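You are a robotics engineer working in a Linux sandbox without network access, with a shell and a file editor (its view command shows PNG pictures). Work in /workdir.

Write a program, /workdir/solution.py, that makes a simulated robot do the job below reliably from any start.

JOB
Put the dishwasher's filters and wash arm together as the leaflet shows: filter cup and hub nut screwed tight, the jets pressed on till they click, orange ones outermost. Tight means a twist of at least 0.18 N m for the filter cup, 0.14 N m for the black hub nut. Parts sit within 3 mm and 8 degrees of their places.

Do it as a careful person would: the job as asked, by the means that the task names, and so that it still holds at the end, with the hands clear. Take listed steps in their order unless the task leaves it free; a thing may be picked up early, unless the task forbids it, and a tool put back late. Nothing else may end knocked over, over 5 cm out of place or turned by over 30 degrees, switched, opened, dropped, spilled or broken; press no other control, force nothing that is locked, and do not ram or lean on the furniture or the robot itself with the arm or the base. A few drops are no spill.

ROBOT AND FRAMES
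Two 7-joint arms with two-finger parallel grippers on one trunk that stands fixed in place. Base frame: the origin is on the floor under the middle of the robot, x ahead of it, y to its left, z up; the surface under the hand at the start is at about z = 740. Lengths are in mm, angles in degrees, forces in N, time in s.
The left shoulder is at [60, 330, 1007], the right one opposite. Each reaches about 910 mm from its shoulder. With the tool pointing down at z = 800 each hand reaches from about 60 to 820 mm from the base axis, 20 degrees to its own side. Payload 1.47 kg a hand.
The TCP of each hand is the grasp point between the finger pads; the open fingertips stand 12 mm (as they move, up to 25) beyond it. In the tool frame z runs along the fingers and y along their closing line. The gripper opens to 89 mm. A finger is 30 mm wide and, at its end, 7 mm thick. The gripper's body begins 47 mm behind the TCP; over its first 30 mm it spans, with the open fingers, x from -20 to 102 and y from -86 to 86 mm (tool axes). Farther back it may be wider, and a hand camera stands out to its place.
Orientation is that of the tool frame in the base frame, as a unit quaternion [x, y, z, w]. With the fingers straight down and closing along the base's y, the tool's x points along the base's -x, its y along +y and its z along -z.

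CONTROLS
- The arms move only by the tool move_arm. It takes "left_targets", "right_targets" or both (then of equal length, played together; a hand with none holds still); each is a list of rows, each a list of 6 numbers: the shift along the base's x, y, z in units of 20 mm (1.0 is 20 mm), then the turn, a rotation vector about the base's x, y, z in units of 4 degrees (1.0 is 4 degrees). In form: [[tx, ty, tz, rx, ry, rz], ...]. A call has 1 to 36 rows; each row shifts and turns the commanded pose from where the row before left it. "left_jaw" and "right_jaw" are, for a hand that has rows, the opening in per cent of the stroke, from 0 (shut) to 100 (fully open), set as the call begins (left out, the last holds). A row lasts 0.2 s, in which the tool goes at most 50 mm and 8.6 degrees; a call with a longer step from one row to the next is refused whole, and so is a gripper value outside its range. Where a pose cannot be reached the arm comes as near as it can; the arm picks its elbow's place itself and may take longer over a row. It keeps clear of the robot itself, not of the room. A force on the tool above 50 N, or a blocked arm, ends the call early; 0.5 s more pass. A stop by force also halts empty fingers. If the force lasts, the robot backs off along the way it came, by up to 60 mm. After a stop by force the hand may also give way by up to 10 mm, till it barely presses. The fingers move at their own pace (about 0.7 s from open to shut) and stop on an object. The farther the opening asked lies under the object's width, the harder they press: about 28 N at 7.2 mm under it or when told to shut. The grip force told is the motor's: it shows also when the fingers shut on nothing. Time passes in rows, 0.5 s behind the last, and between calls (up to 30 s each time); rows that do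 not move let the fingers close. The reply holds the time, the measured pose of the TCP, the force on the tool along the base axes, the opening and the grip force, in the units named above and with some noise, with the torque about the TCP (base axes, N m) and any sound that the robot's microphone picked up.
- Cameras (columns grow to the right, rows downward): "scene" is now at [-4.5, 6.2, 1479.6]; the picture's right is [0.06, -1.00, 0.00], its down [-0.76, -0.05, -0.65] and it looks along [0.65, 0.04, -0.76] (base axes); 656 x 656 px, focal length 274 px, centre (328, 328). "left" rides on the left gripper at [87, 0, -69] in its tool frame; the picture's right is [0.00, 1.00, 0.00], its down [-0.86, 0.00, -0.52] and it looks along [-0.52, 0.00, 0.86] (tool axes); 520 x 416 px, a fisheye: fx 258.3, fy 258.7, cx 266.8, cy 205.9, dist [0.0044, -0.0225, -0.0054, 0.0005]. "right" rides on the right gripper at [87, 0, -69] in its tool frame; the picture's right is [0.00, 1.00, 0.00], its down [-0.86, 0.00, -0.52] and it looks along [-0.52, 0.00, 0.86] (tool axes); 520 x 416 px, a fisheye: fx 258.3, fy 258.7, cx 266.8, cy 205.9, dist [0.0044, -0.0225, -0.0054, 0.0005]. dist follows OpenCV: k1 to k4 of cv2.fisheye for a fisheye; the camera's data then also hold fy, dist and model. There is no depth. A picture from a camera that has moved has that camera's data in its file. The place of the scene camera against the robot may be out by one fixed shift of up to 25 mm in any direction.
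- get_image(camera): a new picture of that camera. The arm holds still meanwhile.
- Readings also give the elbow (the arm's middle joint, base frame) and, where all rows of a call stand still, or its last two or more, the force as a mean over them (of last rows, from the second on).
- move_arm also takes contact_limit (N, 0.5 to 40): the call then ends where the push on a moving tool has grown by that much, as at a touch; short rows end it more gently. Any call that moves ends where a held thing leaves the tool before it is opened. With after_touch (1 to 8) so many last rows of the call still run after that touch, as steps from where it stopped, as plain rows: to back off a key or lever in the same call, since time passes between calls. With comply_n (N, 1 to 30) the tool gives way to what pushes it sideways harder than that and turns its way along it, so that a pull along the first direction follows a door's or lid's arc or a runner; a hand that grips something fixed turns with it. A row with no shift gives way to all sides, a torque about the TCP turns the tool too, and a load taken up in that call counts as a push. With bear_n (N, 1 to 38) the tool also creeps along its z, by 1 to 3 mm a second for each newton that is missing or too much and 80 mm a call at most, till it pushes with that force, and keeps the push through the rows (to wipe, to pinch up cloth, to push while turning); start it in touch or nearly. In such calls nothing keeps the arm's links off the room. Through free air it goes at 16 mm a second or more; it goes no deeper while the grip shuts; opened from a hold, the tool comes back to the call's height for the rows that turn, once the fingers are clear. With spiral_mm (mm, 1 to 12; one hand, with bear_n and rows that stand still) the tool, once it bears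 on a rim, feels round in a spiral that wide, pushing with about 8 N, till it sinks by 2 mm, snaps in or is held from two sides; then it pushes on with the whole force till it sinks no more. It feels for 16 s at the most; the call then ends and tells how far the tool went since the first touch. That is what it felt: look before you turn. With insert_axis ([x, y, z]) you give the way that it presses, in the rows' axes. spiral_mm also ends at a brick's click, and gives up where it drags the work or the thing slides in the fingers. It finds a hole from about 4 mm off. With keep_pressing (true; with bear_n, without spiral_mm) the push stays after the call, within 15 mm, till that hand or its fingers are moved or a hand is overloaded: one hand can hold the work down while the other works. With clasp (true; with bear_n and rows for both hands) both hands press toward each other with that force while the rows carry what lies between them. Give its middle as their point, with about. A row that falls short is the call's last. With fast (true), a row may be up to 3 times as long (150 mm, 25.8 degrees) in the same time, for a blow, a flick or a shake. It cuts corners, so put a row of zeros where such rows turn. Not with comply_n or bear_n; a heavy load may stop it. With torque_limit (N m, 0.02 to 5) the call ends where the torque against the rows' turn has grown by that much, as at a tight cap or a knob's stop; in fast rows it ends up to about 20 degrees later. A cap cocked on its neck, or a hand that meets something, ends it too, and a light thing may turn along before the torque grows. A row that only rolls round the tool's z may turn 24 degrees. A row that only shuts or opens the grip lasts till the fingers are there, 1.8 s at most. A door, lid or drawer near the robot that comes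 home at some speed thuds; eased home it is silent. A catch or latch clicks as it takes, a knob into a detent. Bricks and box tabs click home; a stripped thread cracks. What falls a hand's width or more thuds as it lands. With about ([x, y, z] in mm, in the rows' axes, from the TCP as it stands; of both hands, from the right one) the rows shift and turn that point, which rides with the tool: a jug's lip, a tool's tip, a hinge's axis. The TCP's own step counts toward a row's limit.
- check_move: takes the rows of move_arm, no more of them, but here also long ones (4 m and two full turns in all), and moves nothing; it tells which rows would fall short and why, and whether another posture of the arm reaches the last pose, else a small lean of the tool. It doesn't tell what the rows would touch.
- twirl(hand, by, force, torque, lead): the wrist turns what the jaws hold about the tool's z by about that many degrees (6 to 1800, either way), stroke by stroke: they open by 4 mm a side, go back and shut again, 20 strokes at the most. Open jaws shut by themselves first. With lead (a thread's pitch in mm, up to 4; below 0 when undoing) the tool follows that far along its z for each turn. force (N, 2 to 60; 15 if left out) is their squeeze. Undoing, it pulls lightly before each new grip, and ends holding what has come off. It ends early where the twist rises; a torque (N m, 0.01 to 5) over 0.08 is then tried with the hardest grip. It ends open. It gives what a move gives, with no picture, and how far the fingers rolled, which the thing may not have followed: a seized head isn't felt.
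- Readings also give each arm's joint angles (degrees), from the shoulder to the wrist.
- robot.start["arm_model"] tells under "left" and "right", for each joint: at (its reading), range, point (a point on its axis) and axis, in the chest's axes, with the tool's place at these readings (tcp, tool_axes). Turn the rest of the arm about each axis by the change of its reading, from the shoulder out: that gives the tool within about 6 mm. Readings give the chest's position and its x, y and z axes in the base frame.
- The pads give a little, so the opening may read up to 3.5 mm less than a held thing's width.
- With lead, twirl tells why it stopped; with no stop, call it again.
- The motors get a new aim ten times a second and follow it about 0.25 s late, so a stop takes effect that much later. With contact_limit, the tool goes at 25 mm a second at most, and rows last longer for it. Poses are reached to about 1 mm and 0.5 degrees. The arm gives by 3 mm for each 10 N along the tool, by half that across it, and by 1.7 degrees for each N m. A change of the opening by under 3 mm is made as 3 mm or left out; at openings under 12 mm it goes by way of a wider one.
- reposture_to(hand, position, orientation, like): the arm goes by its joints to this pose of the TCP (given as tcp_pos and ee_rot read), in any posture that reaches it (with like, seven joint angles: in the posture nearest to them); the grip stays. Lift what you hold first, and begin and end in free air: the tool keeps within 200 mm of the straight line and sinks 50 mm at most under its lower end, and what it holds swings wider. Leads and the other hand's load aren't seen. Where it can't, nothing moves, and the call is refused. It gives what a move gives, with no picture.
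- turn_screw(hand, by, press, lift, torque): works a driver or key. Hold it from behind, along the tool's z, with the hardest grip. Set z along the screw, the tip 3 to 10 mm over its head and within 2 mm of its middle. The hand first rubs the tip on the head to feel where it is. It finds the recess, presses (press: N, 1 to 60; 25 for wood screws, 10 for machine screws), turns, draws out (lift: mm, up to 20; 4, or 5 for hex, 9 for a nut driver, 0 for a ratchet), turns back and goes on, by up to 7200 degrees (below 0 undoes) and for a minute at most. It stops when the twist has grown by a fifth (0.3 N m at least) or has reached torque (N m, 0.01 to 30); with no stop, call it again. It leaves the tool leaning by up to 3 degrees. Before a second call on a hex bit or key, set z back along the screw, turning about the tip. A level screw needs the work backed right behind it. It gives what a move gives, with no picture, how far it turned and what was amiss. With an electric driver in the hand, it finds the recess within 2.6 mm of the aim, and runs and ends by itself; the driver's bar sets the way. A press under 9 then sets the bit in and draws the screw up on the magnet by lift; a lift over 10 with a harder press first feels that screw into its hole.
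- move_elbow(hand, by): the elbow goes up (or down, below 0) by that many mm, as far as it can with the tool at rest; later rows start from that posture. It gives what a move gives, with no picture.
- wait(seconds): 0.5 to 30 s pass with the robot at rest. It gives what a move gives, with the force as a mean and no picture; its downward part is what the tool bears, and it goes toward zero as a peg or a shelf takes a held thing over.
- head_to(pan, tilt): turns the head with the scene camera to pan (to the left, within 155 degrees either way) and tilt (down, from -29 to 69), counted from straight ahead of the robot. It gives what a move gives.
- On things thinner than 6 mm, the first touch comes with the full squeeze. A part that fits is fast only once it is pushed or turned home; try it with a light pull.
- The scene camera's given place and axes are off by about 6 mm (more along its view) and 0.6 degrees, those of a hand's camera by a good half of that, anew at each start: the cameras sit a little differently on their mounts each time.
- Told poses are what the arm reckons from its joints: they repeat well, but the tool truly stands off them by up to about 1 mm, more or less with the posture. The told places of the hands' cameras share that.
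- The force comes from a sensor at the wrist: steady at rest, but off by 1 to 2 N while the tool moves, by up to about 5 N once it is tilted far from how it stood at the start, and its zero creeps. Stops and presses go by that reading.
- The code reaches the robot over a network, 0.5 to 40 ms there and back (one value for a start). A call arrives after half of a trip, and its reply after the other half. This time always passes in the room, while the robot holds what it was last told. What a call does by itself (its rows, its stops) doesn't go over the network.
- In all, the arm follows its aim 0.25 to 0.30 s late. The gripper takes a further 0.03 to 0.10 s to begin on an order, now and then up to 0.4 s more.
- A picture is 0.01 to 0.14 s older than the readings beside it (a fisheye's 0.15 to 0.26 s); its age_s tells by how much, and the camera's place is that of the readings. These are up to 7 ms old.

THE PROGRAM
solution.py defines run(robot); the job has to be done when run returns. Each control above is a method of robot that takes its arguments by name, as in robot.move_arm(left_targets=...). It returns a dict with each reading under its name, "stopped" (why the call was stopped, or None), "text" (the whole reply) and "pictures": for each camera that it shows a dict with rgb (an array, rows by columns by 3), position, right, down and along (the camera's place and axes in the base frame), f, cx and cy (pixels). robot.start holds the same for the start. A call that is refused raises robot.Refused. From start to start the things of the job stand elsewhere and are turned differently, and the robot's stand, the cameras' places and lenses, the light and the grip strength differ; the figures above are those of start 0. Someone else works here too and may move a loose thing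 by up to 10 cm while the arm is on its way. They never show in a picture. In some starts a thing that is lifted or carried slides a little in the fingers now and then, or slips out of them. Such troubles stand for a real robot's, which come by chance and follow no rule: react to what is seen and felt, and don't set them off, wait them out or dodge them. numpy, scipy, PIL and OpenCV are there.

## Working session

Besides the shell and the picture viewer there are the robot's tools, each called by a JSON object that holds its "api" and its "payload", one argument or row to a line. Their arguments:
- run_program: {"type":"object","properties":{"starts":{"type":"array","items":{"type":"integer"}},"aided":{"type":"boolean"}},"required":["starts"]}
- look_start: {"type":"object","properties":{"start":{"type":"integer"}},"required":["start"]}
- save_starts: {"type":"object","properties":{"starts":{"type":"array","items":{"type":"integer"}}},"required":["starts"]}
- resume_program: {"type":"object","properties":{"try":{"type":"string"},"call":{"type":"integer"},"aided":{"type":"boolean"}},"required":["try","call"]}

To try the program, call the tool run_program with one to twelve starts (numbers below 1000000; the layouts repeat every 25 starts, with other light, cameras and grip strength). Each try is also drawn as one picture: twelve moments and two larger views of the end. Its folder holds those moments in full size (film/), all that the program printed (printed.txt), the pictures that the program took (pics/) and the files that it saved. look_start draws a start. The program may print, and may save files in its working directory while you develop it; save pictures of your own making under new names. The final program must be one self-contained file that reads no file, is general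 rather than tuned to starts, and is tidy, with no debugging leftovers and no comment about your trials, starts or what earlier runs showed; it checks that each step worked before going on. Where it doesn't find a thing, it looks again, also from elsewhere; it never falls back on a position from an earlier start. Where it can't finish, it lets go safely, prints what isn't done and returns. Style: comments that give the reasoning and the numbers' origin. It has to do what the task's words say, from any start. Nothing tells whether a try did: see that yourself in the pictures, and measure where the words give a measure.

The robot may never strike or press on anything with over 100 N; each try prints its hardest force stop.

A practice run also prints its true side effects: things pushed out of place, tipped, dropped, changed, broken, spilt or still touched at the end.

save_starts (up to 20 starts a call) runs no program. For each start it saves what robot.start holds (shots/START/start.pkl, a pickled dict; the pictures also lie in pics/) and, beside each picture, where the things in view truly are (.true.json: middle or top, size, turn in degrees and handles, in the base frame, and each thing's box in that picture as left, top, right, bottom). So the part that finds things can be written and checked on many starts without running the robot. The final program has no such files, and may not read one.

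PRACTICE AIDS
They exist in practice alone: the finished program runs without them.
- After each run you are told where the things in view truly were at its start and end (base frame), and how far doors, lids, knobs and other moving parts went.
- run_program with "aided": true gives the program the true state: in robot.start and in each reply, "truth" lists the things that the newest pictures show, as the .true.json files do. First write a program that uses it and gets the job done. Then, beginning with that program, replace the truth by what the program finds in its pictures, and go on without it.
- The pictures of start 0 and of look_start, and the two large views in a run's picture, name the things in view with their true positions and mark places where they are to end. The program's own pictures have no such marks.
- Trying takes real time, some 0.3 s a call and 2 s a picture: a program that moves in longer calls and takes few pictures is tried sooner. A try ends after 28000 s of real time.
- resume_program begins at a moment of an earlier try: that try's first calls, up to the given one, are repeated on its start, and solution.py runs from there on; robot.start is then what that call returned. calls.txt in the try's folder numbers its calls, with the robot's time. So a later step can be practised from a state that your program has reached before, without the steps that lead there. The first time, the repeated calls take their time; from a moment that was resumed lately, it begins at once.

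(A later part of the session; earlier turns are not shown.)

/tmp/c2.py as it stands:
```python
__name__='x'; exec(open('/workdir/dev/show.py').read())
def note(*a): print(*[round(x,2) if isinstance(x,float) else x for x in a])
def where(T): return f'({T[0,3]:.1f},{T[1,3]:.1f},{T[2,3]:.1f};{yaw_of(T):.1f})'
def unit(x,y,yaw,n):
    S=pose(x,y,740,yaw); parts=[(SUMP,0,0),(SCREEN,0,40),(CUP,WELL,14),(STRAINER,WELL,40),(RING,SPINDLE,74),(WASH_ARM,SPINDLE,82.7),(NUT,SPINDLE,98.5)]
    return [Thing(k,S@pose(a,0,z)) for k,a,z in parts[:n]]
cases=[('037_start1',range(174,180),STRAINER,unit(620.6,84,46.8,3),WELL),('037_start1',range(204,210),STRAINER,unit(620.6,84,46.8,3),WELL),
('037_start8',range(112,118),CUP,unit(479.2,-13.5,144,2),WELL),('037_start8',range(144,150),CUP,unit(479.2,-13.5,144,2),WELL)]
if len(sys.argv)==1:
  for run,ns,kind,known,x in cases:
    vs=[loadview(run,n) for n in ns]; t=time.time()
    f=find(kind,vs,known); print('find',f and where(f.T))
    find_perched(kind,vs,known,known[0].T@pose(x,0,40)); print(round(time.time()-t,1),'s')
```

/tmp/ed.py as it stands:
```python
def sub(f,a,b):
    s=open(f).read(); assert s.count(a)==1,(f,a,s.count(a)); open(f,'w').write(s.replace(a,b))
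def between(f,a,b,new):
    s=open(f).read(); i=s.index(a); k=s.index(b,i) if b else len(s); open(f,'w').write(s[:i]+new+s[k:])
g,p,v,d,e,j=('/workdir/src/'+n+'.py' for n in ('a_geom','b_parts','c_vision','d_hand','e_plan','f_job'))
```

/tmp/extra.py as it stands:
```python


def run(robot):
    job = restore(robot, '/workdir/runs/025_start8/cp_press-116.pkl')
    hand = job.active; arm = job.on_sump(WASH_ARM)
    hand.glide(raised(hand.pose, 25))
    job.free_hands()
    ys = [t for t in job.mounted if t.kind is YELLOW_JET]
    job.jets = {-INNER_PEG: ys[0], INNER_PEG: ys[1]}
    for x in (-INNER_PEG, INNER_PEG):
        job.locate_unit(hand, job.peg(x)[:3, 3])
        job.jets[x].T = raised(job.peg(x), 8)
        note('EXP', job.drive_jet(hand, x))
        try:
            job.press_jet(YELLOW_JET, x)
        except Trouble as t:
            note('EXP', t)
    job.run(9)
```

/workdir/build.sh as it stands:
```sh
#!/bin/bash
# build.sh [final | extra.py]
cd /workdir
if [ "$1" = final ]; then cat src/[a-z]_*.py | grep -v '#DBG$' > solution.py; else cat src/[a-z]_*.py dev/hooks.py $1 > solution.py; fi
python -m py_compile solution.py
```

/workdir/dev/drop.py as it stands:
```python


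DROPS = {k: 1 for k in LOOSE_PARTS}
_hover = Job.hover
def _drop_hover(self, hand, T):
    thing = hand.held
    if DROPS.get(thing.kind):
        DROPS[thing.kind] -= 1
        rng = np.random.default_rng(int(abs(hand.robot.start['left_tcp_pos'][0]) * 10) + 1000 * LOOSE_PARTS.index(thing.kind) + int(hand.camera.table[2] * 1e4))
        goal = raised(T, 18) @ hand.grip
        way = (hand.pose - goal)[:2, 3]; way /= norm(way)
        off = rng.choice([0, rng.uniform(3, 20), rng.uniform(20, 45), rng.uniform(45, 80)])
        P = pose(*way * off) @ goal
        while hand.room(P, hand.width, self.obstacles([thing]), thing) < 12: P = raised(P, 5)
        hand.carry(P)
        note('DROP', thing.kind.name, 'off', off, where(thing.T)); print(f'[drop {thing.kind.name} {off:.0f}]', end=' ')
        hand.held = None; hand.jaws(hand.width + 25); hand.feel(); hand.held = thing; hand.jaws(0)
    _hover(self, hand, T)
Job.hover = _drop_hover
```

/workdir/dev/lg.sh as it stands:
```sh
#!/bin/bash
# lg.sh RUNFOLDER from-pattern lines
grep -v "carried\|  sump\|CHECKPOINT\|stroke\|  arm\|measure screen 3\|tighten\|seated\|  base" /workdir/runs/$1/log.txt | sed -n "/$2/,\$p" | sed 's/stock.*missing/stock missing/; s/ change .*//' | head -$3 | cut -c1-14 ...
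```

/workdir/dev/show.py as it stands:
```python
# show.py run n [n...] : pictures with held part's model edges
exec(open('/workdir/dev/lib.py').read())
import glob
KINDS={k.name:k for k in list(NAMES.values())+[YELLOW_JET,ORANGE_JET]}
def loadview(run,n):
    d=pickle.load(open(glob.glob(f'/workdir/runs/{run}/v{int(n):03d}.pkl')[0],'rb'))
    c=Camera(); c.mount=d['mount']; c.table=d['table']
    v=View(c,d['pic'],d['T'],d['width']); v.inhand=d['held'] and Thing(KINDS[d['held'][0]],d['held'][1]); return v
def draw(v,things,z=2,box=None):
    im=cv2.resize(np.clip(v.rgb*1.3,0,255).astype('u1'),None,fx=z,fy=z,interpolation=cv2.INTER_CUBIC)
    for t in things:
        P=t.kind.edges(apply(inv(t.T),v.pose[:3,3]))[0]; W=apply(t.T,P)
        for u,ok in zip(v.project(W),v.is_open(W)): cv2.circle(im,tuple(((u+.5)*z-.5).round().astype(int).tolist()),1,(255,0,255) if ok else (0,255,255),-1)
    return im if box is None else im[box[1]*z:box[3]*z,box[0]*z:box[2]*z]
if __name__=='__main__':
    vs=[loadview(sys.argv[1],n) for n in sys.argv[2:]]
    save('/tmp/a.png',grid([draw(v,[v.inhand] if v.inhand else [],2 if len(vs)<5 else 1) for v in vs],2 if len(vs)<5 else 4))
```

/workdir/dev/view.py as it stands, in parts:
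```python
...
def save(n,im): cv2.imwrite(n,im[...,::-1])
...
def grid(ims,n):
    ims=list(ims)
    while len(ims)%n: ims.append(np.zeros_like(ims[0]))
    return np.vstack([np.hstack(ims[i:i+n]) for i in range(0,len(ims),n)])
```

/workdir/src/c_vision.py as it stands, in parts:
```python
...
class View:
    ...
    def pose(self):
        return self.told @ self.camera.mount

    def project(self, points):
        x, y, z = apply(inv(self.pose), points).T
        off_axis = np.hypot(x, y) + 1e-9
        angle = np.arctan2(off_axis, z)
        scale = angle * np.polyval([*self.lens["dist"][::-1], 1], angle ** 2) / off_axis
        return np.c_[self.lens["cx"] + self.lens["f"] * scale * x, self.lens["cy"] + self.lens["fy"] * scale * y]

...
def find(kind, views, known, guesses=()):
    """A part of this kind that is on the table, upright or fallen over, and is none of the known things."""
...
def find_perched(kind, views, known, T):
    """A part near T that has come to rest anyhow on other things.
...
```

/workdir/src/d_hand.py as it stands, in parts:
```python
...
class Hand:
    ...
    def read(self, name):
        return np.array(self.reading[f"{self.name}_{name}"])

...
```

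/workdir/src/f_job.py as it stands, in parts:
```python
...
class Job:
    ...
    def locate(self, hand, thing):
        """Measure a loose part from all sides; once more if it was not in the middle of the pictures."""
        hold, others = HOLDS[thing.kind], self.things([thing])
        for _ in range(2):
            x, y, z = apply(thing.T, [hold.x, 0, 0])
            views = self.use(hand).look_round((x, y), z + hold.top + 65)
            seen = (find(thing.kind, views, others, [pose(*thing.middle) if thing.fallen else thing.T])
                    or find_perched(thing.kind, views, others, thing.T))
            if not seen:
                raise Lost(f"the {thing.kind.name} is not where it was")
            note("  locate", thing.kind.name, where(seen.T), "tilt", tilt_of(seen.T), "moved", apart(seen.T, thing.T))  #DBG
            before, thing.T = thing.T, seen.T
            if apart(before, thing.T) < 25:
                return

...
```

View /tmp/a.png

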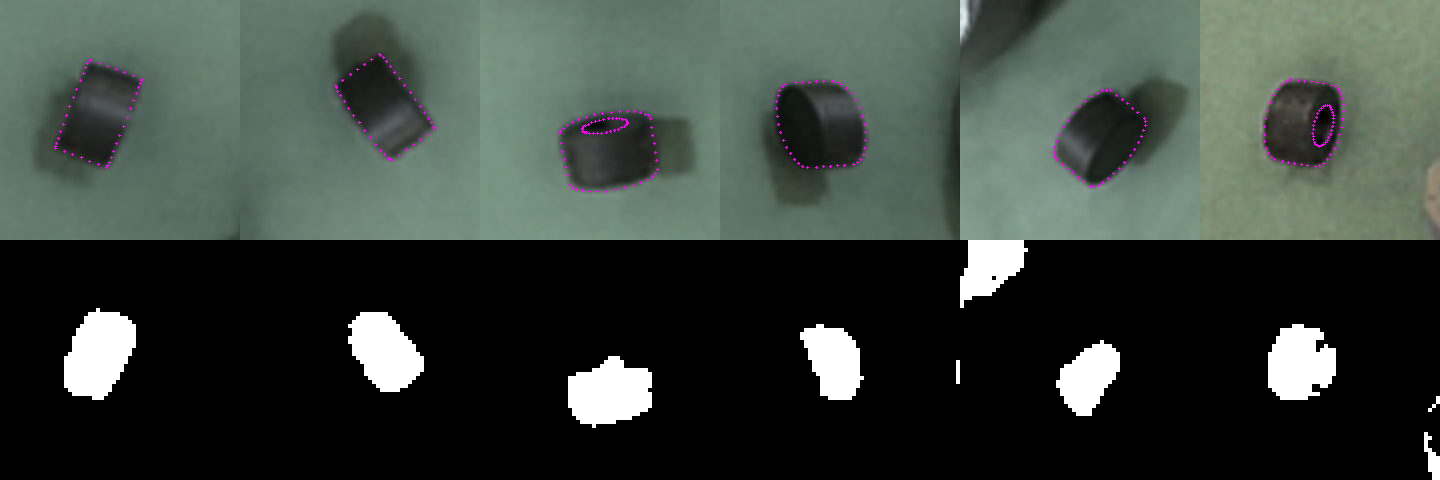

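```bash
cd /workdir; grep -n -B7 -A3 "no clear way" runs/037_start2/trace.txt | cut -c1-190 | head -24; grep -c "no clear way" runs/037_start*/log.txt
```

```text
2101-2454.9   > r repo [] (300.2,-136.1,846.3;-16.7) e[0.2, 0.0, 0.0] F[-1.3, -0.5, 0.0] T[-0.01, -0.1, -0.11] w31.6  
2102-2455.8   > r repo [] (299.9,-136.0,796.3;-16.7) e[-0.1, 0.1, -0.1] F[-1.2, -0.8, -0.1] T[0.01, -0.08, -0.14] w31.6  
2103-2455.8   carried 43 top 877.52
2104-2456.8   > r wait [0.5] (300.1,-135.9,796.3;-16.7) e[0.1, 0.2, -0.1] F[-1.0, -0.7, -0.2] T[0.01, -0.05, -0.12] w31.6  
2105-2459.7   > r move [np.float64(4.2), [0.0, 0.0, -36.0, 0.0, 0.0, 0.0]] (300.4,-136.2,766.6;-16.7) e[0.0, 0.0, 0.0] F[-0.9, -1.2, 0.9] T[0.01, -0.08, -0.15] w31.6 stopped in row 12 (right
2106-2460.6   > r move [[0.0, 0.0, 0.0, 0.0, 0.0, 0.0], 49.32432432432432] (300.3,-136.2,766.6;-16.7) e[-0.1, 0.0, 0.0] F[-1.3, -0.9, 0.0] T[0.01, -0.09, -0.15] w43.5  
2107-2461.9   > r move [[-0.1, 0.0, 30.0, 0.0, 0.0, 0.0]] (300.4,-136.3,797.1;-16.7) e[0.1, -0.1, 0.5] F[-1.3, -0.8, 0.0] T[0.03, -0.06, -0.14] w43.5  
2108:2461.9 TROUBLE the right hand has no clear way to [ 294. -134.  827.]
2109-2463.0   > r move [[0.0, 0.0, 0.0, 0.0, 0.0, 0.0], 62.5] (300.3,-136.2,796.8;-16.7) e[-0.0, 0.0, 0.2] F[-1.3, -0.9, -0.1] T[0.04, -0.08, -0.16] w55.6  
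2110-2464.5   > r move [[-0.0, 0.0, 45.2, 0.0, 0.0, 0.0]] (299.9,-136.3,842.1;-16.7) e[-0.4, -0.1, 0.3] F[-1.4, -0.9, -0.1] T[0.03, -0.08, -0.16] w55.6  
2111-2467.2   > r repo [] (309.5,-369.9,1060.0;-33.9) e[-0.5, 0.1, 0.0] F[-0.9, -0.6, -0.3] T[0.07, -0.13, 0.0] w55.6  
runs/037_start1/log.txt:0
runs/037_start10/log.txt:0
runs/037_start2/log.txt:1
runs/037_start8/log.txt:1
```

```bash
cd /workdir; cat > /tmp/e5.py <<'E'
exec(open('/tmp/ed.py').read())
sub(j,'''            seen = (find(thing.kind, views, others, [pose(*thing.middle) if thing.fallen else thing.T])
                    or find_perched(thing.kind, views, others, thing.T))
''','''            seen = views and (find(thing.kind, views, others, [pose(*thing.middle) if thing.fallen else thing.T])
                              or find_perched(thing.kind, views, others, thing.T))
''')
E
python /tmp/e5.py; echo 1 > dev/drop_count.txt; sed -i "s|^DROPS = .*|DROPS = {k: int(open('/workdir/dev/drop_count.txt').read()) for k in LOOSE_PARTS}|" dev/drop.py; ./build.sh dev/drop.py
```

```text
(no output)
```

{"api": "run_program", "payload": {
  "starts": [13,15,2,10]
}}

```text
start 13: the program ran to its end; ended at 1490 s after 1112 calls; force stops 0; side effects: none; picture: runs/039_start13/film.png
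truly, at the start (base frame, mm): dishwasher sump middle [477.0, 221.0, 796.0], turned -98.0 degrees; steel filter screen middle [779.0, 524.0, 750.0], turned 172.0 degrees; blue strainer middle [735.0, 347.0, 754.0], turned 37.0 degrees; green bearing ring middle [762.0, 422.0, 744.0], turned -119.0 degrees; white wash arm middle [727.0, -154.0, 751.0], turned -72.0 degrees; filter cup middle [602.0, 492.0, 760.0], turned -140.0 degrees; black hub nut middle [528.0, -204.0, 749.0], turned -179.0 degrees; yellow jet middle [616.0, 122.0, 747.0], turned -89.0 degrees; yellow jet middle [629.0, -58.0, 747.0], turned 106.0 degrees; orange jet middle [454.0, -101.0, 747.0], turned -77.0 degrees; orange jet middle [675.0, 81.0, 747.0], turned 94.0 degrees
truly, at the end (base frame, mm): dishwasher sump middle [477.0, 221.0, 796.0], turned -98.0 degrees; steel filter screen middle [479.0, 233.0, 790.0], turned -97.0 degrees; blue strainer middle [483.0, 269.0, 794.0], turned 83.0 degrees; green bearing ring middle [806.0, 179.0, 753.0], turned -21.0 degrees; white wash arm middle [727.0, -154.0, 751.0], turned -72.0 degrees; filter cup middle [484.0, 269.0, 774.0], turned -52.0 degrees; black hub nut middle [528.0, -204.0, 749.0], turned -179.0 degrees; yellow jet middle [616.0, 122.0, 747.0], turned -89.0 degrees; yellow jet middle [629.0, -58.0, 747.0], turned 106.0 degrees; orange jet middle [454.0, -101.0, 747.0], turned -77.0 degrees; orange jet middle [675.0, 81.0, 747.0], turned 94.0 degrees
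[drop screen 0] Trying again: the screen is no longer in the fingers.
[drop filter cup 0] Trying again: the filter cup is no longer in the fingers.
[drop strainer 26] Trying again: the strainer is no longer in the fingers.
[drop bearing ring 16] Trying again: the bearing ring is no longer in the fingers.
Trying again: the bearing ring cannot be taken where it is.
Trying again: the bearing ring cannot be taken where it is.
Trying again: the bearing ring cannot be taken where it is.
Trying again: the bearing ring cannot be taken where it is.
Trying again: the bearing ring cannot be taken where it is.
Trying again: the bearing ring cannot be taken where it is.
Trying again: the bearing ring cannot be taken where it is.
Giving up, as it went wrong too often. Still to do: mount the bearing ring, mount the wash arm, mount the hub nut, press on the first yellow jet, press on the second yellow jet, press on the first orange jet, press on the second orange jet, turn the wash arm along the sump.

start 15: the program ran to its end; ended at 2883 s after 2024 calls; force stops 0; side effects: none; picture: runs/039_start15/film.png
truly, at the start (base frame, mm): dishwasher sump middle [489.0, -16.0, 796.0], turned -134.0 degrees; steel filter screen middle [785.0, 450.0, 750.0], turned -148.0 degrees; blue strainer middle [599.0, 224.0, 754.0], turned 108.0 degrees; green bearing ring middle [534.0, 396.0, 744.0], turned 101.0 degrees; white wash arm middle [774.0, -252.0, 751.0], turned 95.0 degrees; filter cup middle [792.0, 159.0, 760.0], turned -82.0 degrees; black hub nut middle [736.0, -13.0, 749.0], turned -155.0 degrees; yellow jet middle [669.0, -182.0, 747.0], turned -175.0 degrees; yellow jet middle [555.0, -216.0, 747.0], turned -59.0 degrees; orange jet middle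 [679.0, 95.0, 747.0], turned 174.0 degrees; orange jet middle [655.0, -106.0, 747.0], turned -21.0 degrees
truly, at the end (base frame, mm): dishwasher sump middle [489.0, -16.0, 796.0], turned -134.0 degrees; steel filter screen middle [497.0, -9.0, 790.0], turned -134.0 degrees; blue strainer middle [599.0, 224.0, 754.0], turned 108.0 degrees; green bearing ring middle [534.0, 396.0, 744.0], turned 101.0 degrees; white wash arm middle [774.0, -252.0, 751.0], turned 95.0 degrees; filter cup middle [520.0, 13.0, 795.0], turned 103.0 degrees; black hub nut middle [736.0, -13.0, 749.0], turned -155.0 degrees; yellow jet middle [669.0, -182.0, 747.0], turned -175.0 degrees; yellow jet middle [555.0, -216.0, 747.0], turned -59.0 degrees; orange jet middle [679.0, 95.0, 747.0], turned 174.0 degrees; orange jet middle [655.0, -106.0, 747.0], turned -21.0 degrees
[drop screen 8] Trying again: the screen is no longer in the fingers.
[drop filter cup 9] Trying again: the filter cup is no longer in the fingers.
Trying again: no filter cup is to be seen.
Trying again: no filter cup is to be seen.
Trying again: the filter cup is not where it was.
Trying again: the filter cup is not where it was.
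Trying again: no filter cup is to be seen.
Trying again: no filter cup is to be seen.
Trying again: the filter cup is not where it was.
Giving up, as it went wrong too often. Still to do: mount the filter cup, mount the strainer, mount the bearing ring, mount the wash arm, mount the hub nut, press on the first yellow jet, press on the second yellow jet, press on the first orange jet, press on the second orange jet, turn the wash arm along the sump.

start 2: the program ran to its end; ended at 5004 s after 3751 calls; force stops 0; side effects: none; picture: runs/039_start2/film.png
truly, at the start (base frame, mm): dishwasher sump middle [623.0, 63.0, 796.0], turned -1.0 degrees; steel filter screen middle [477.0, 232.0, 750.0], turned 34.0 degrees; blue strainer middle [610.0, 207.0, 754.0], turned 43.0 degrees; green bearing ring middle [704.0, 336.0, 744.0], turned 78.0 degrees; white wash arm middle [584.0, -304.0, 751.0], turned -34.0 degrees; filter cup middle [518.0, 457.0, 760.0], turned -3.0 degrees; black hub nut middle [356.0, -166.0, 749.0], turned 27.0 degrees; yellow jet middle [499.0, 66.0, 747.0], turned 171.0 degrees; yellow jet middle [663.0, -87.0, 747.0], turned -83.0 degrees; orange jet middle [553.0, -46.0, 747.0], turned 22.0 degrees; orange jet middle [458.0, -168.0, 747.0], turned 117.0 degrees
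truly, at the end (base frame, mm): dishwasher sump middle [416.0, 19.0, 796.0], turned -61.0 degrees; steel filter screen middle [410.0, 29.0, 790.0], turned -62.0 degrees; blue strainer middle [392.0, 62.0, 794.0], turned -60.0 degrees; white wash arm middle [417.0, 16.0, 835.0], turned -58.0 degrees; filter cup middle [393.0, 62.0, 774.0], turned -155.0 degrees; black hub nut middle [417.0, 16.0, 848.0], turned -98.0 degrees; yellow jet middle [384.0, 69.0, 841.0], turned -99.0 degrees; yellow jet middle [450.0, -36.0, 849.0], turned 137.0 degrees; orange jet middle [491.0, 198.0, 747.0], turned -41.0 degrees; orange jet middle [356.0, 115.0, 842.0], turned -32.0 degrees
[drop screen 0] Trying again: the screen is no longer in the fingers.
[drop filter cup 18] Trying again: the filter cup is no longer in the fingers.
[drop strainer 0] Trying again: the strainer is no longer in the fingers.
[drop bearing ring 0] Trying again: the bearing ring is no longer in the fingers.
Trying again: the bearing ring is not where it was.
Trying again: no bearing ring is to be seen.
Trying again: no bearing ring is to be seen.
Trying again: no bearing ring is to be seen.
Trying again: no bearing ring is to be seen.
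[drop wash arm 51] Trying again: the wash arm is no longer in the fingers.
[drop hub nut 3] Trying again: the hub nut is no longer in the fingers.
[drop yellow jet 7] Trying again: the yellow jet is no longer in the fingers.
[drop orange jet 0] Trying again: the orange jet is no longer in the fingers.
Trying again: the orange jet does not find its peg.
Trying again: the orange jet does not find its peg.
Trying again: the orange jet does not find its peg.
Trying again: the wash arm is not to be seen on the spindle.
Trying again: the wash arm is not to be seen on the spindle.
Trying again: the wash arm is not to be seen on the spindle.
Trying again: the wash arm is not to be seen on the spindle.
Giving up, as it went wrong too often. Still to do: press on the first orange jet, press on the second orange jet, turn the wash arm along the sump.

start 10: the program ran to its end; ended at 1861 s after 1316 calls; force stops 0; side effects: none; picture: runs/039_start10/film.png
truly, at the start (base frame, mm): dishwasher sump middle [535.0, 136.0, 796.0], turned -165.0 degrees; steel filter screen middle [453.0, 320.0, 750.0], turned 150.0 degrees; blue strainer middle [706.0, 277.0, 754.0], turned -18.0 degrees; green bearing ring middle [615.0, 452.0, 744.0], turned 153.0 degrees; white wash arm middle [717.0, -195.0, 751.0], turned 91.0 degrees; filter cup middle [716.0, 146.0, 760.0], turned 115.0 degrees; black hub nut middle [421.0, 18.0, 749.0], turned 37.0 degrees; yellow jet middle [657.0, -114.0, 747.0], turned -71.0 degrees; yellow jet middle [638.0, -67.0, 747.0], turned 154.0 degrees; orange jet middle [573.0, -309.0, 747.0], turned 146.0 degrees; orange jet middle [441.0, -123.0, 747.0], turned -49.0 degrees
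truly, at the end (base frame, mm): dishwasher sump middle [535.0, 137.0, 796.0], turned -165.0 degrees; steel filter screen middle [546.0, 140.0, 790.0], turned -164.0 degrees; blue strainer middle [582.0, 236.0, 759.0], turned -30.0 degrees; green bearing ring middle [615.0, 452.0, 744.0], turned 153.0 degrees; white wash arm middle [717.0, -195.0, 751.0], turned 91.0 degrees; filter cup middle [582.0, 150.0, 774.0], turned -92.0 degrees; black hub nut middle [421.0, 18.0, 749.0], turned 37.0 degrees; yellow jet middle [657.0, -114.0, 747.0], turned -71.0 degrees; yellow jet middle [638.0, -67.0, 747.0], turned 154.0 degrees; orange jet middle [573.0, -309.0, 747.0], turned 146.0 degrees; orange jet middle [441.0, -123.0, 747.0], turned -49.0 degrees
[drop screen 38] Trying again: the screen is no longer in the fingers.
[drop filter cup 6] Trying again: the filter cup is no longer in the fingers.
Trying again: no filter cup is to be seen.
Trying again: no filter cup is to be seen.
[drop strainer 76] Trying again: the strainer is no longer in the fingers.
Trying again: the strainer cannot be taken where it is.
Trying again: the strainer cannot be taken where it is.
Trying again: the strainer cannot be taken where it is.
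Trying again: the strainer cannot be taken where it is.
Trying again: the strainer cannot be taken where it is.
Trying again: the strainer cannot be taken where it is.
Trying again: the strainer cannot be taken where it is.
Giving up, as it went wrong too often. Still to do: mount the strainer, mount the bearing ring, mount the wash arm, mount the hub nut, press on the first yellow jet, press on the second yellow jet, press on the first orange jet, press on the second orange jet, turn the wash arm along the sump.
```

```bash
cd /workdir; ./build.sh final; ls runs | tail -4
```

```text
039_start10
039_start13
039_start15
039_start2
```

```bash
cd /workdir; cmp <(cat src/[a-z]_*.py | grep -v '#DBG$') solution.py && echo clean; for s in 13 15 10; do echo == $s; grep "TROUBLE\|DROP\|shift\|stock\|perched\|locate" runs/039_start$s/log.txt | sed 's/stock.*missing/stock missing/' | cut -c1-130 | tac | awk '!/DROP/{print} /DROP/{print; n++; if(n>='$([ $s = 10 ] && echo 2 || echo 1)') exit}' | tac | head -$([ $s = 10 ] && echo 26 || echo 14); done; grep -m1 -o "leaflet[^)]*)" runs/039_start13/log.txt
```

```text
clean
== 13
1261.4 DROP bearing ring off 16.33 (489.3,227.4,870.4;-97.5)
1264.8 TROUBLE the bearing ring is no longer in the fingers
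1365.0 stock missing []
1393.5   locate bearing ring (804.3,174.3,753.1;68.4) tilt 89.59 moved 8.35
1393.5 TROUBLE the bearing ring cannot be taken where it is
1409.8   locate bearing ring (804.2,174.3,753.3;68.6) tilt 89.96 moved 0.13
1409.8 TROUBLE the bearing ring cannot be taken where it is
1424.5   locate bearing ring (807.5,182.2,753.2;-111.7) tilt 90.55 moved 8.62
1424.5 TROUBLE the bearing ring cannot be taken where it is
1440.0   locate bearing ring (807.5,182.4,753.1;-111.3) tilt 90.61 moved 0.14
1440.0 TROUBLE the bearing ring cannot be taken where it is
1454.7   locate bearing ring (807.3,182.4,753.5;-111.3) tilt 90.59 moved 0.12
1454.7 TROUBLE the bearing ring cannot be taken where it is
1469.2   locate bearing ring (807.3,182.3,753.5;-111.7) tilt 90.79 moved 0.07
== 15
 609.2 DROP filter cup off 9.19 (529.2,23.8,800.5;-134.1)
 612.8 TROUBLE the filter cup is no longer in the fingers
 743.1   perched filter cup 0.17 0.78 (515.6,9.5,758.9;148.1) tilt 15.19
 774.8   perched filter cup 0.32 0.80 (905.1,-131.3,783.7;97.6) tilt 156.96
 798.7   perched filter cup 0.44 0.80 (944.5,-165.9,775.1;-63.9) tilt 136.18
 926.1   perched filter cup 0.18 0.77 (518.9,9.9,757.9;148.2) tilt 13.66
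 950.0   perched filter cup 0.36 0.93 (897.7,135.9,768.0;25.9) tilt 106.03
 977.6   perched filter cup 0.34 0.80 (906.1,-132.9,784.0;88.9) tilt 156.91
 977.6 stock missing ['filter cup']
 977.6 TROUBLE no filter cup is to be seen
1114.1   perched filter cup 0 0.74 (515.9,6.1,757.1;160.5) tilt 18.05
1146.4   perched filter cup 0.40 0.93 (939.2,-233.4,767.7;44.4) tilt 106.14
1171.0   perched filter cup 0.48 0.79 (946.3,-162.2,773.3;-53.2) tilt 136.22
1300.8   perched filter cup 0.18 0.78 (517.2,11.0,758.9;149.1) tilt 15.73
== 10
 450.2 DROP filter cup off 6.29 (587.3,149.3,799.8;-164.6)
 453.6 TROUBLE the filter cup is no longer in the fingers
 583.5   perched filter cup 0 0.87 (566.6,148.2,758.4;177.0) tilt 18.02
 610.3   perched filter cup 0.21 0.99 (831.0,190.1,854.2;92.2) tilt 171.90
 638.7   perched filter cup 0.23 0.97 (833.7,-80.2,782.1;100.6) tilt 173.79
 773.3   perched filter cup 0 0.86 (567.7,142.7,758.3;-179.1) tilt 17.72
 800.2   perched filter cup 0.22 0.99 (837.5,196.1,841.6;-141.1) tilt 171.74
 827.9   perched filter cup 0.30 0.95 (840.6,-88.1,798.6;-131.9) tilt 176.74
 827.9 stock missing ['filter cup']
 827.9 TROUBLE no filter cup is to be seen
 963.8   perched filter cup 0.18 0.88 (570.1,147.9,758.2;177.0) tilt 12.48
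 993.6   perched filter cup 0.24 0.98 (837.3,193.2,846.6;88.5) tilt 171.22
1020.6   perched filter cup 0.28 0.96 (869.5,-59.0,792.7;13.8) tilt 119.35
1153.5   perched filter cup 0 0.91 (568.8,147.5,756.0;178.3) tilt 15.41
1179.8   perched filter cup 0.18 0.99 (837.4,195.6,843.0;-143.6) tilt 172.47
1207.8   perched filter cup 0.24 0.94 (834.3,-80.1,782.2;107.1) tilt 173.19
1207.8 stock missing ['filter cup']
1207.8 TROUBLE no filter cup is to be seen
1341.7   perched filter cup 0.71 0.91 (588.9,150.3,780.7;-175.1) tilt 45.98
1341.7 stock missing []
1369.2   perched filter cup 0.69 0.93 (588.9,149.4,780.5;177.7) tilt 45.63
1369.2   locate filter cup (588.9,149.4,780.5;177.7) tilt 45.63 moved 0.93
1369.2 shift filter cup right 45.63 (588.9,149.4,780.5;177.7) to (650.0,30.1,794.9;132.7) leans 45.63 0.00
1411.2   locate filter cup (651.0,30.6,739.6;122.0) tilt 0.00 moved 1.12
1438.3   locate filter cup (651.0,30.8,739.6;120.7) tilt 0.00 moved 0.20
1547.9   locate strainer (705.2,278.0,739.9;161.7) tilt 0.00 moved 0.81
leaflet', '(825.0,118.0,740.0;-4.0)
```

```bash
cd /workdir; dev/lg.sh 039_start2 "DROP bearing" 24; echo ...; dev/lg.sh 039_start2 "DROP orange" 40
```

```text
1140.5 DROP bearing ring off 0.00 (417.7,16.2,869.6;-59.9)
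1143.6 TROUBLE the bearing ring is no longer in the fingers
1269.7   perched bearing ring 0.90 0.42 (417.1,15.8,822.8;158.4) tilt 179.13
1269.7 stock missing []
1287.9   perched bearing ring 0.83 0.33 (417.3,16.0,822.5;161.4) tilt 178.23
1287.9 TROUBLE the bearing ring is not where it was
1415.0   perched bearing ring 0.87 0.30 (416.9,16.0,814.2;-58.7) tilt 1.31
1544.9   perched bearing ring 0.86 0.31 (417.0,15.9,814.4;-59.9) tilt 1.15
1544.9 stock missing ['bearing ring']
1544.9 TROUBLE no bearing ring is to be seen
1675.9   perched bearing ring 0.91 0.31 (417.2,15.9,814.3;-63.3) tilt 0.85
1804.4   perched bearing ring 0.89 0.30 (417.0,15.9,814.1;-57.5) tilt 1.45
1804.4 stock missing ['bearing ring']
1804.4 TROUBLE no bearing ring is to be seen
1934.4   perched bearing ring 0.90 0.35 (416.8,15.9,814.3;-65.1) tilt 1.70
2065.6   perched bearing ring 0.89 0.33 (417.0,15.9,814.6;-140.6) tilt 0.44
2065.6 stock missing ['bearing ring']
2065.6 TROUBLE no bearing ring is to be seen
2194.9   perched bearing ring 0.91 0.31 (417.0,16.0,814.4;-61.3) tilt 1.10
2326.5   perched bearing ring 0.88 0.30 (417.3,15.8,814.4;-62.2) tilt 1.32
2326.5 stock missing ['bearing ring']
2326.5 TROUBLE no bearing ring is to be seen
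2460.5   perched bearing ring 0.87 0.36 (417.0,16.0,814.3;160.7) tilt 0.94
2460.5 stock missing []
...
3657.5 DROP orange jet off 0.00 (357.2,116.6,863.6;-59.0)
3660.8 TROUBLE the orange jet is no longer in the fingers
3784.5   perched orange jet 0.92 0.53 (357.5,115.8,844.9;-100.8) tilt 0.66
3784.5 stock missing []
3800.4 fetch orange jet right turn 180
3828.6   locate orange jet (552.7,-44.5,739.9;-5.0) tilt 0.00 moved 0.24
3836.2   measure orange jet 1 0.95 (552.8,-44.8,739.9;9.9)
3838.2   taken orange jet width 21.60 off [0.06 0.   0.53]
3849.3   inhand orange jet 0.79 slid 0.72 [-0.39  0.27  0.22  0.75 -1.39  0.14]
3851.9   rock 0 [-0.4 -0.6  2.7]
3858.7   proud 14.62 [-0.4  0.   9.5] off [  4.05   0.51 -14.32]
3861.6   rock 0 [ 0.3 -1.   3.1]
3868.4   proud 14.60 [-0.4 -0.4 10.2] off [  6.6    1.31 -14.07]
3871.6   rock 0 [-0.3 -0.8  2.7]
3878.4   proud 14.15 [-0.3 -0.4 10.6] off [  0.7    0.99 -14.14]
3881.6   rock 0 [-0.6 -0.1  2.8]
3888.3   proud 13.82 [-0.7  0.2 10.8] off [  5.95  -0.9  -13.35]
3891.6   rock 0 [-0.3 -0.1  2.6]
3898.3   proud 13.62 [-0.5 -0.2 11. ] off [  3.73   3.3  -13.35]
3901.7 TROUBLE the orange jet does not find its peg
3938.1 fetch orange jet left turn 180
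3963.4   locate orange jet (490.5,198.0,739.8;-62.7) tilt 0.00 moved 0.92
3971.5   measure orange jet 1 0.97 (490.2,197.8,739.8;-47.7)
3973.6   taken orange jet width 21.90 off [-0.3   0.   -0.06]
3983.5   inhand orange jet 0.77 slid 0.76 [-0.08  0.32  0.45  0.67 -0.13  0.01]
3986.1   rock 0 [-0.6  1.1  1.5]
3991.7   proud 12.85 [-0.5  0.2  9.2] off [  3.34   0.6  -12.61]
3995.0   rock 0 [-1.1  1.4  1.2]
4000.6   proud 13.22 [-1.1  0.1  9.3] off [  4.46   1.35 -12.88]
4004.0   rock 0 [-0.7  0.1  0.7]
4009.6   proud 12.57 [-0.5 -0.1  9.5] off [  2.08   0.7  -12.44]
4012.8   rock 0 [-1.3  0.7  1.2]
4019.5   proud 12.65 [ 0.1 -1.4 10.1] off [  3.48  -1.07 -12.39]
4022.7   rock 0 [-0.7  0.9  1.4]
4028.4   proud 12.55 [-0.5  0.2  9.6] off [  2.94   2.26 -12.34]
4031.8 TROUBLE the orange jet does not find its peg
4059.8 fetch orange jet left turn 180
4084.8   locate orange jet (490.1,198.6,739.9;-60.2) tilt 0.00 moved 0.19
4092.7   measure orange jet 1 0.97 (489.5,198.6,739.9;-75.2)
4094.7   taken orange jet width 21.90 off [0.22 0.   0.3 ]
```

```bash
cd /workdir; f(){ grep -n "pic \|$2" runs/$1/trace.txt | grep -B$3 -m1 "$2" | grep -o "pic [0-9]*" | tr '\n' ' '; echo; }; f 039_start15 "perched filter" 6; f 039_start10 "perched filter" 6; f 039_start10 "cannot be taken" 3; f 039_start2 "not to be seen on" 3; grep "locate strainer" runs/039_start10/log.txt | tail -2; grep -B12 -m1 "not to be seen on" runs/039_start2/log.txt | cut -c1-170; grep "  arm " runs/039_start2/log.txt | cut -c1-60 | tail -12
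```

```text
pic 131 pic 132 pic 133 pic 134 pic 135 pic 136 
pic 111 pic 112 pic 113 pic 114 pic 115 pic 116 
pic 337 pic 338 pic 339 
pic 738 pic 739 pic 740 
1845.5   locate strainer (595.0,235.6,753.8;173.3) tilt 69.49 moved 0.14
1856.9   locate strainer (594.7,236.0,753.7;-6.5) tilt 68.01 moved 0.51
4118.1   rock 0 [-0.7  0.3  1.1]
4123.7   proud 12.66 [-0.8 -0.2  9.7] off [  4.13   1.09 -12.35]
4127.0   rock 0 [-0.8  1.   1.3]
4132.7   proud 12.31 [0.4 0.  9.2] off [  1.91   0.66 -12.19]
4136.1   rock 0 [-1.1  0.7  1.6]
4142.9   proud 12.09 [-0.4  0.2 10.4] off [  3.75  -0.37 -11.8 ]
4146.2   rock 0 [-0.6  0.3  0.9]
4152.9   proud 12.19 [ 0.1  0.2 11. ] off [  2.97   2.45 -11.97]
4156.3 TROUBLE the orange jet does not find its peg
4166.7   carried 18 top 911.24
4185.5   measure screen 3 0.98 (409.6,28.6,780.6;-62.1) change [-1.1  -0.26 -0.28 -0.    0.    0.2 ]
4185.5   sump 0.57 (409.7,28.8,740.4;-59.7) spindle [417.31  15.88 740.39] screen [ 0.11 -0.24 40.24  0.51 -0.06 -2.42]
4185.5 TROUBLE the wash arm is not to be seen on the spindle
3409.4   arm 0.95 (417.0,15.9,822.9;-58.7) [ 0.15 -0.63 -0.1
3457.3   arm 0.98 (417.0,15.5,822.9;-58.3) [ 0.11 -0.25  0.0
3476.3   arm 0.80 (417.7,16.0,822.8;-58.1) [ 0.63 -0.42  0.0
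3558.8   arm 0.93 (417.9,16.5,822.9;-58.8) [-0.    0.26  0.2
3608.8   arm 0.87 (417.3,16.9,823.0;-59.3) [-0.24  0.4   0.2
3619.7   arm 0.81 (416.6,17.4,822.6;-59.2) [-0.88  0.88 -0.3
3800.4   arm 0.90 (416.8,16.4,823.2;-59.4) [ 0.26 -0.7  -0.1
3814.6   arm 0.91 (416.8,17.6,822.7;-59.3) [-0.13  0.64 -0.1
3938.1   arm 0.94 (417.2,15.6,823.1;-59.4) [ 0.45 -1.35  0.3
3950.8   arm 0.95 (417.0,15.4,823.1;-59.4) [-0.26  0.27 -0.1
4059.8   arm 0.89 (417.3,15.7,823.2;-58.6) [ 0.29 -0.36  0.0
4072.4   arm 0.94 (417.1,15.8,823.4;-58.7) [-0.3   0.5   0.0
```

```bash
cd /workdir; cat > /tmp/c7.py <<'E'
import sys; sys.argv.append('x'); exec(open('/tmp/c2.py').read())
ims=[]
for run,ns,P,h in (('039_start15',(131,133,135),(520,13,795),60),('039_start10',(111,113,115),(580,150,790),60),('039_start10',(337,338,339),(582,236,759),90),('039_start2',(738,739,740),(400,45,840),180)):
    for n in ns:
        v=loadview(run,n); u=v.project(np.array([P]))[0].astype(int); u=np.clip(u,[h,h],[520-h,416-h])
        ims.append(cv2.resize(draw(v,[],2,(u[0]-h,u[1]-h,u[0]+h,u[1]+h)),(280,280)))
save('/tmp/a.png',grid(ims,6))
E
python /tmp/c7.py
```

```text
(no output)
```

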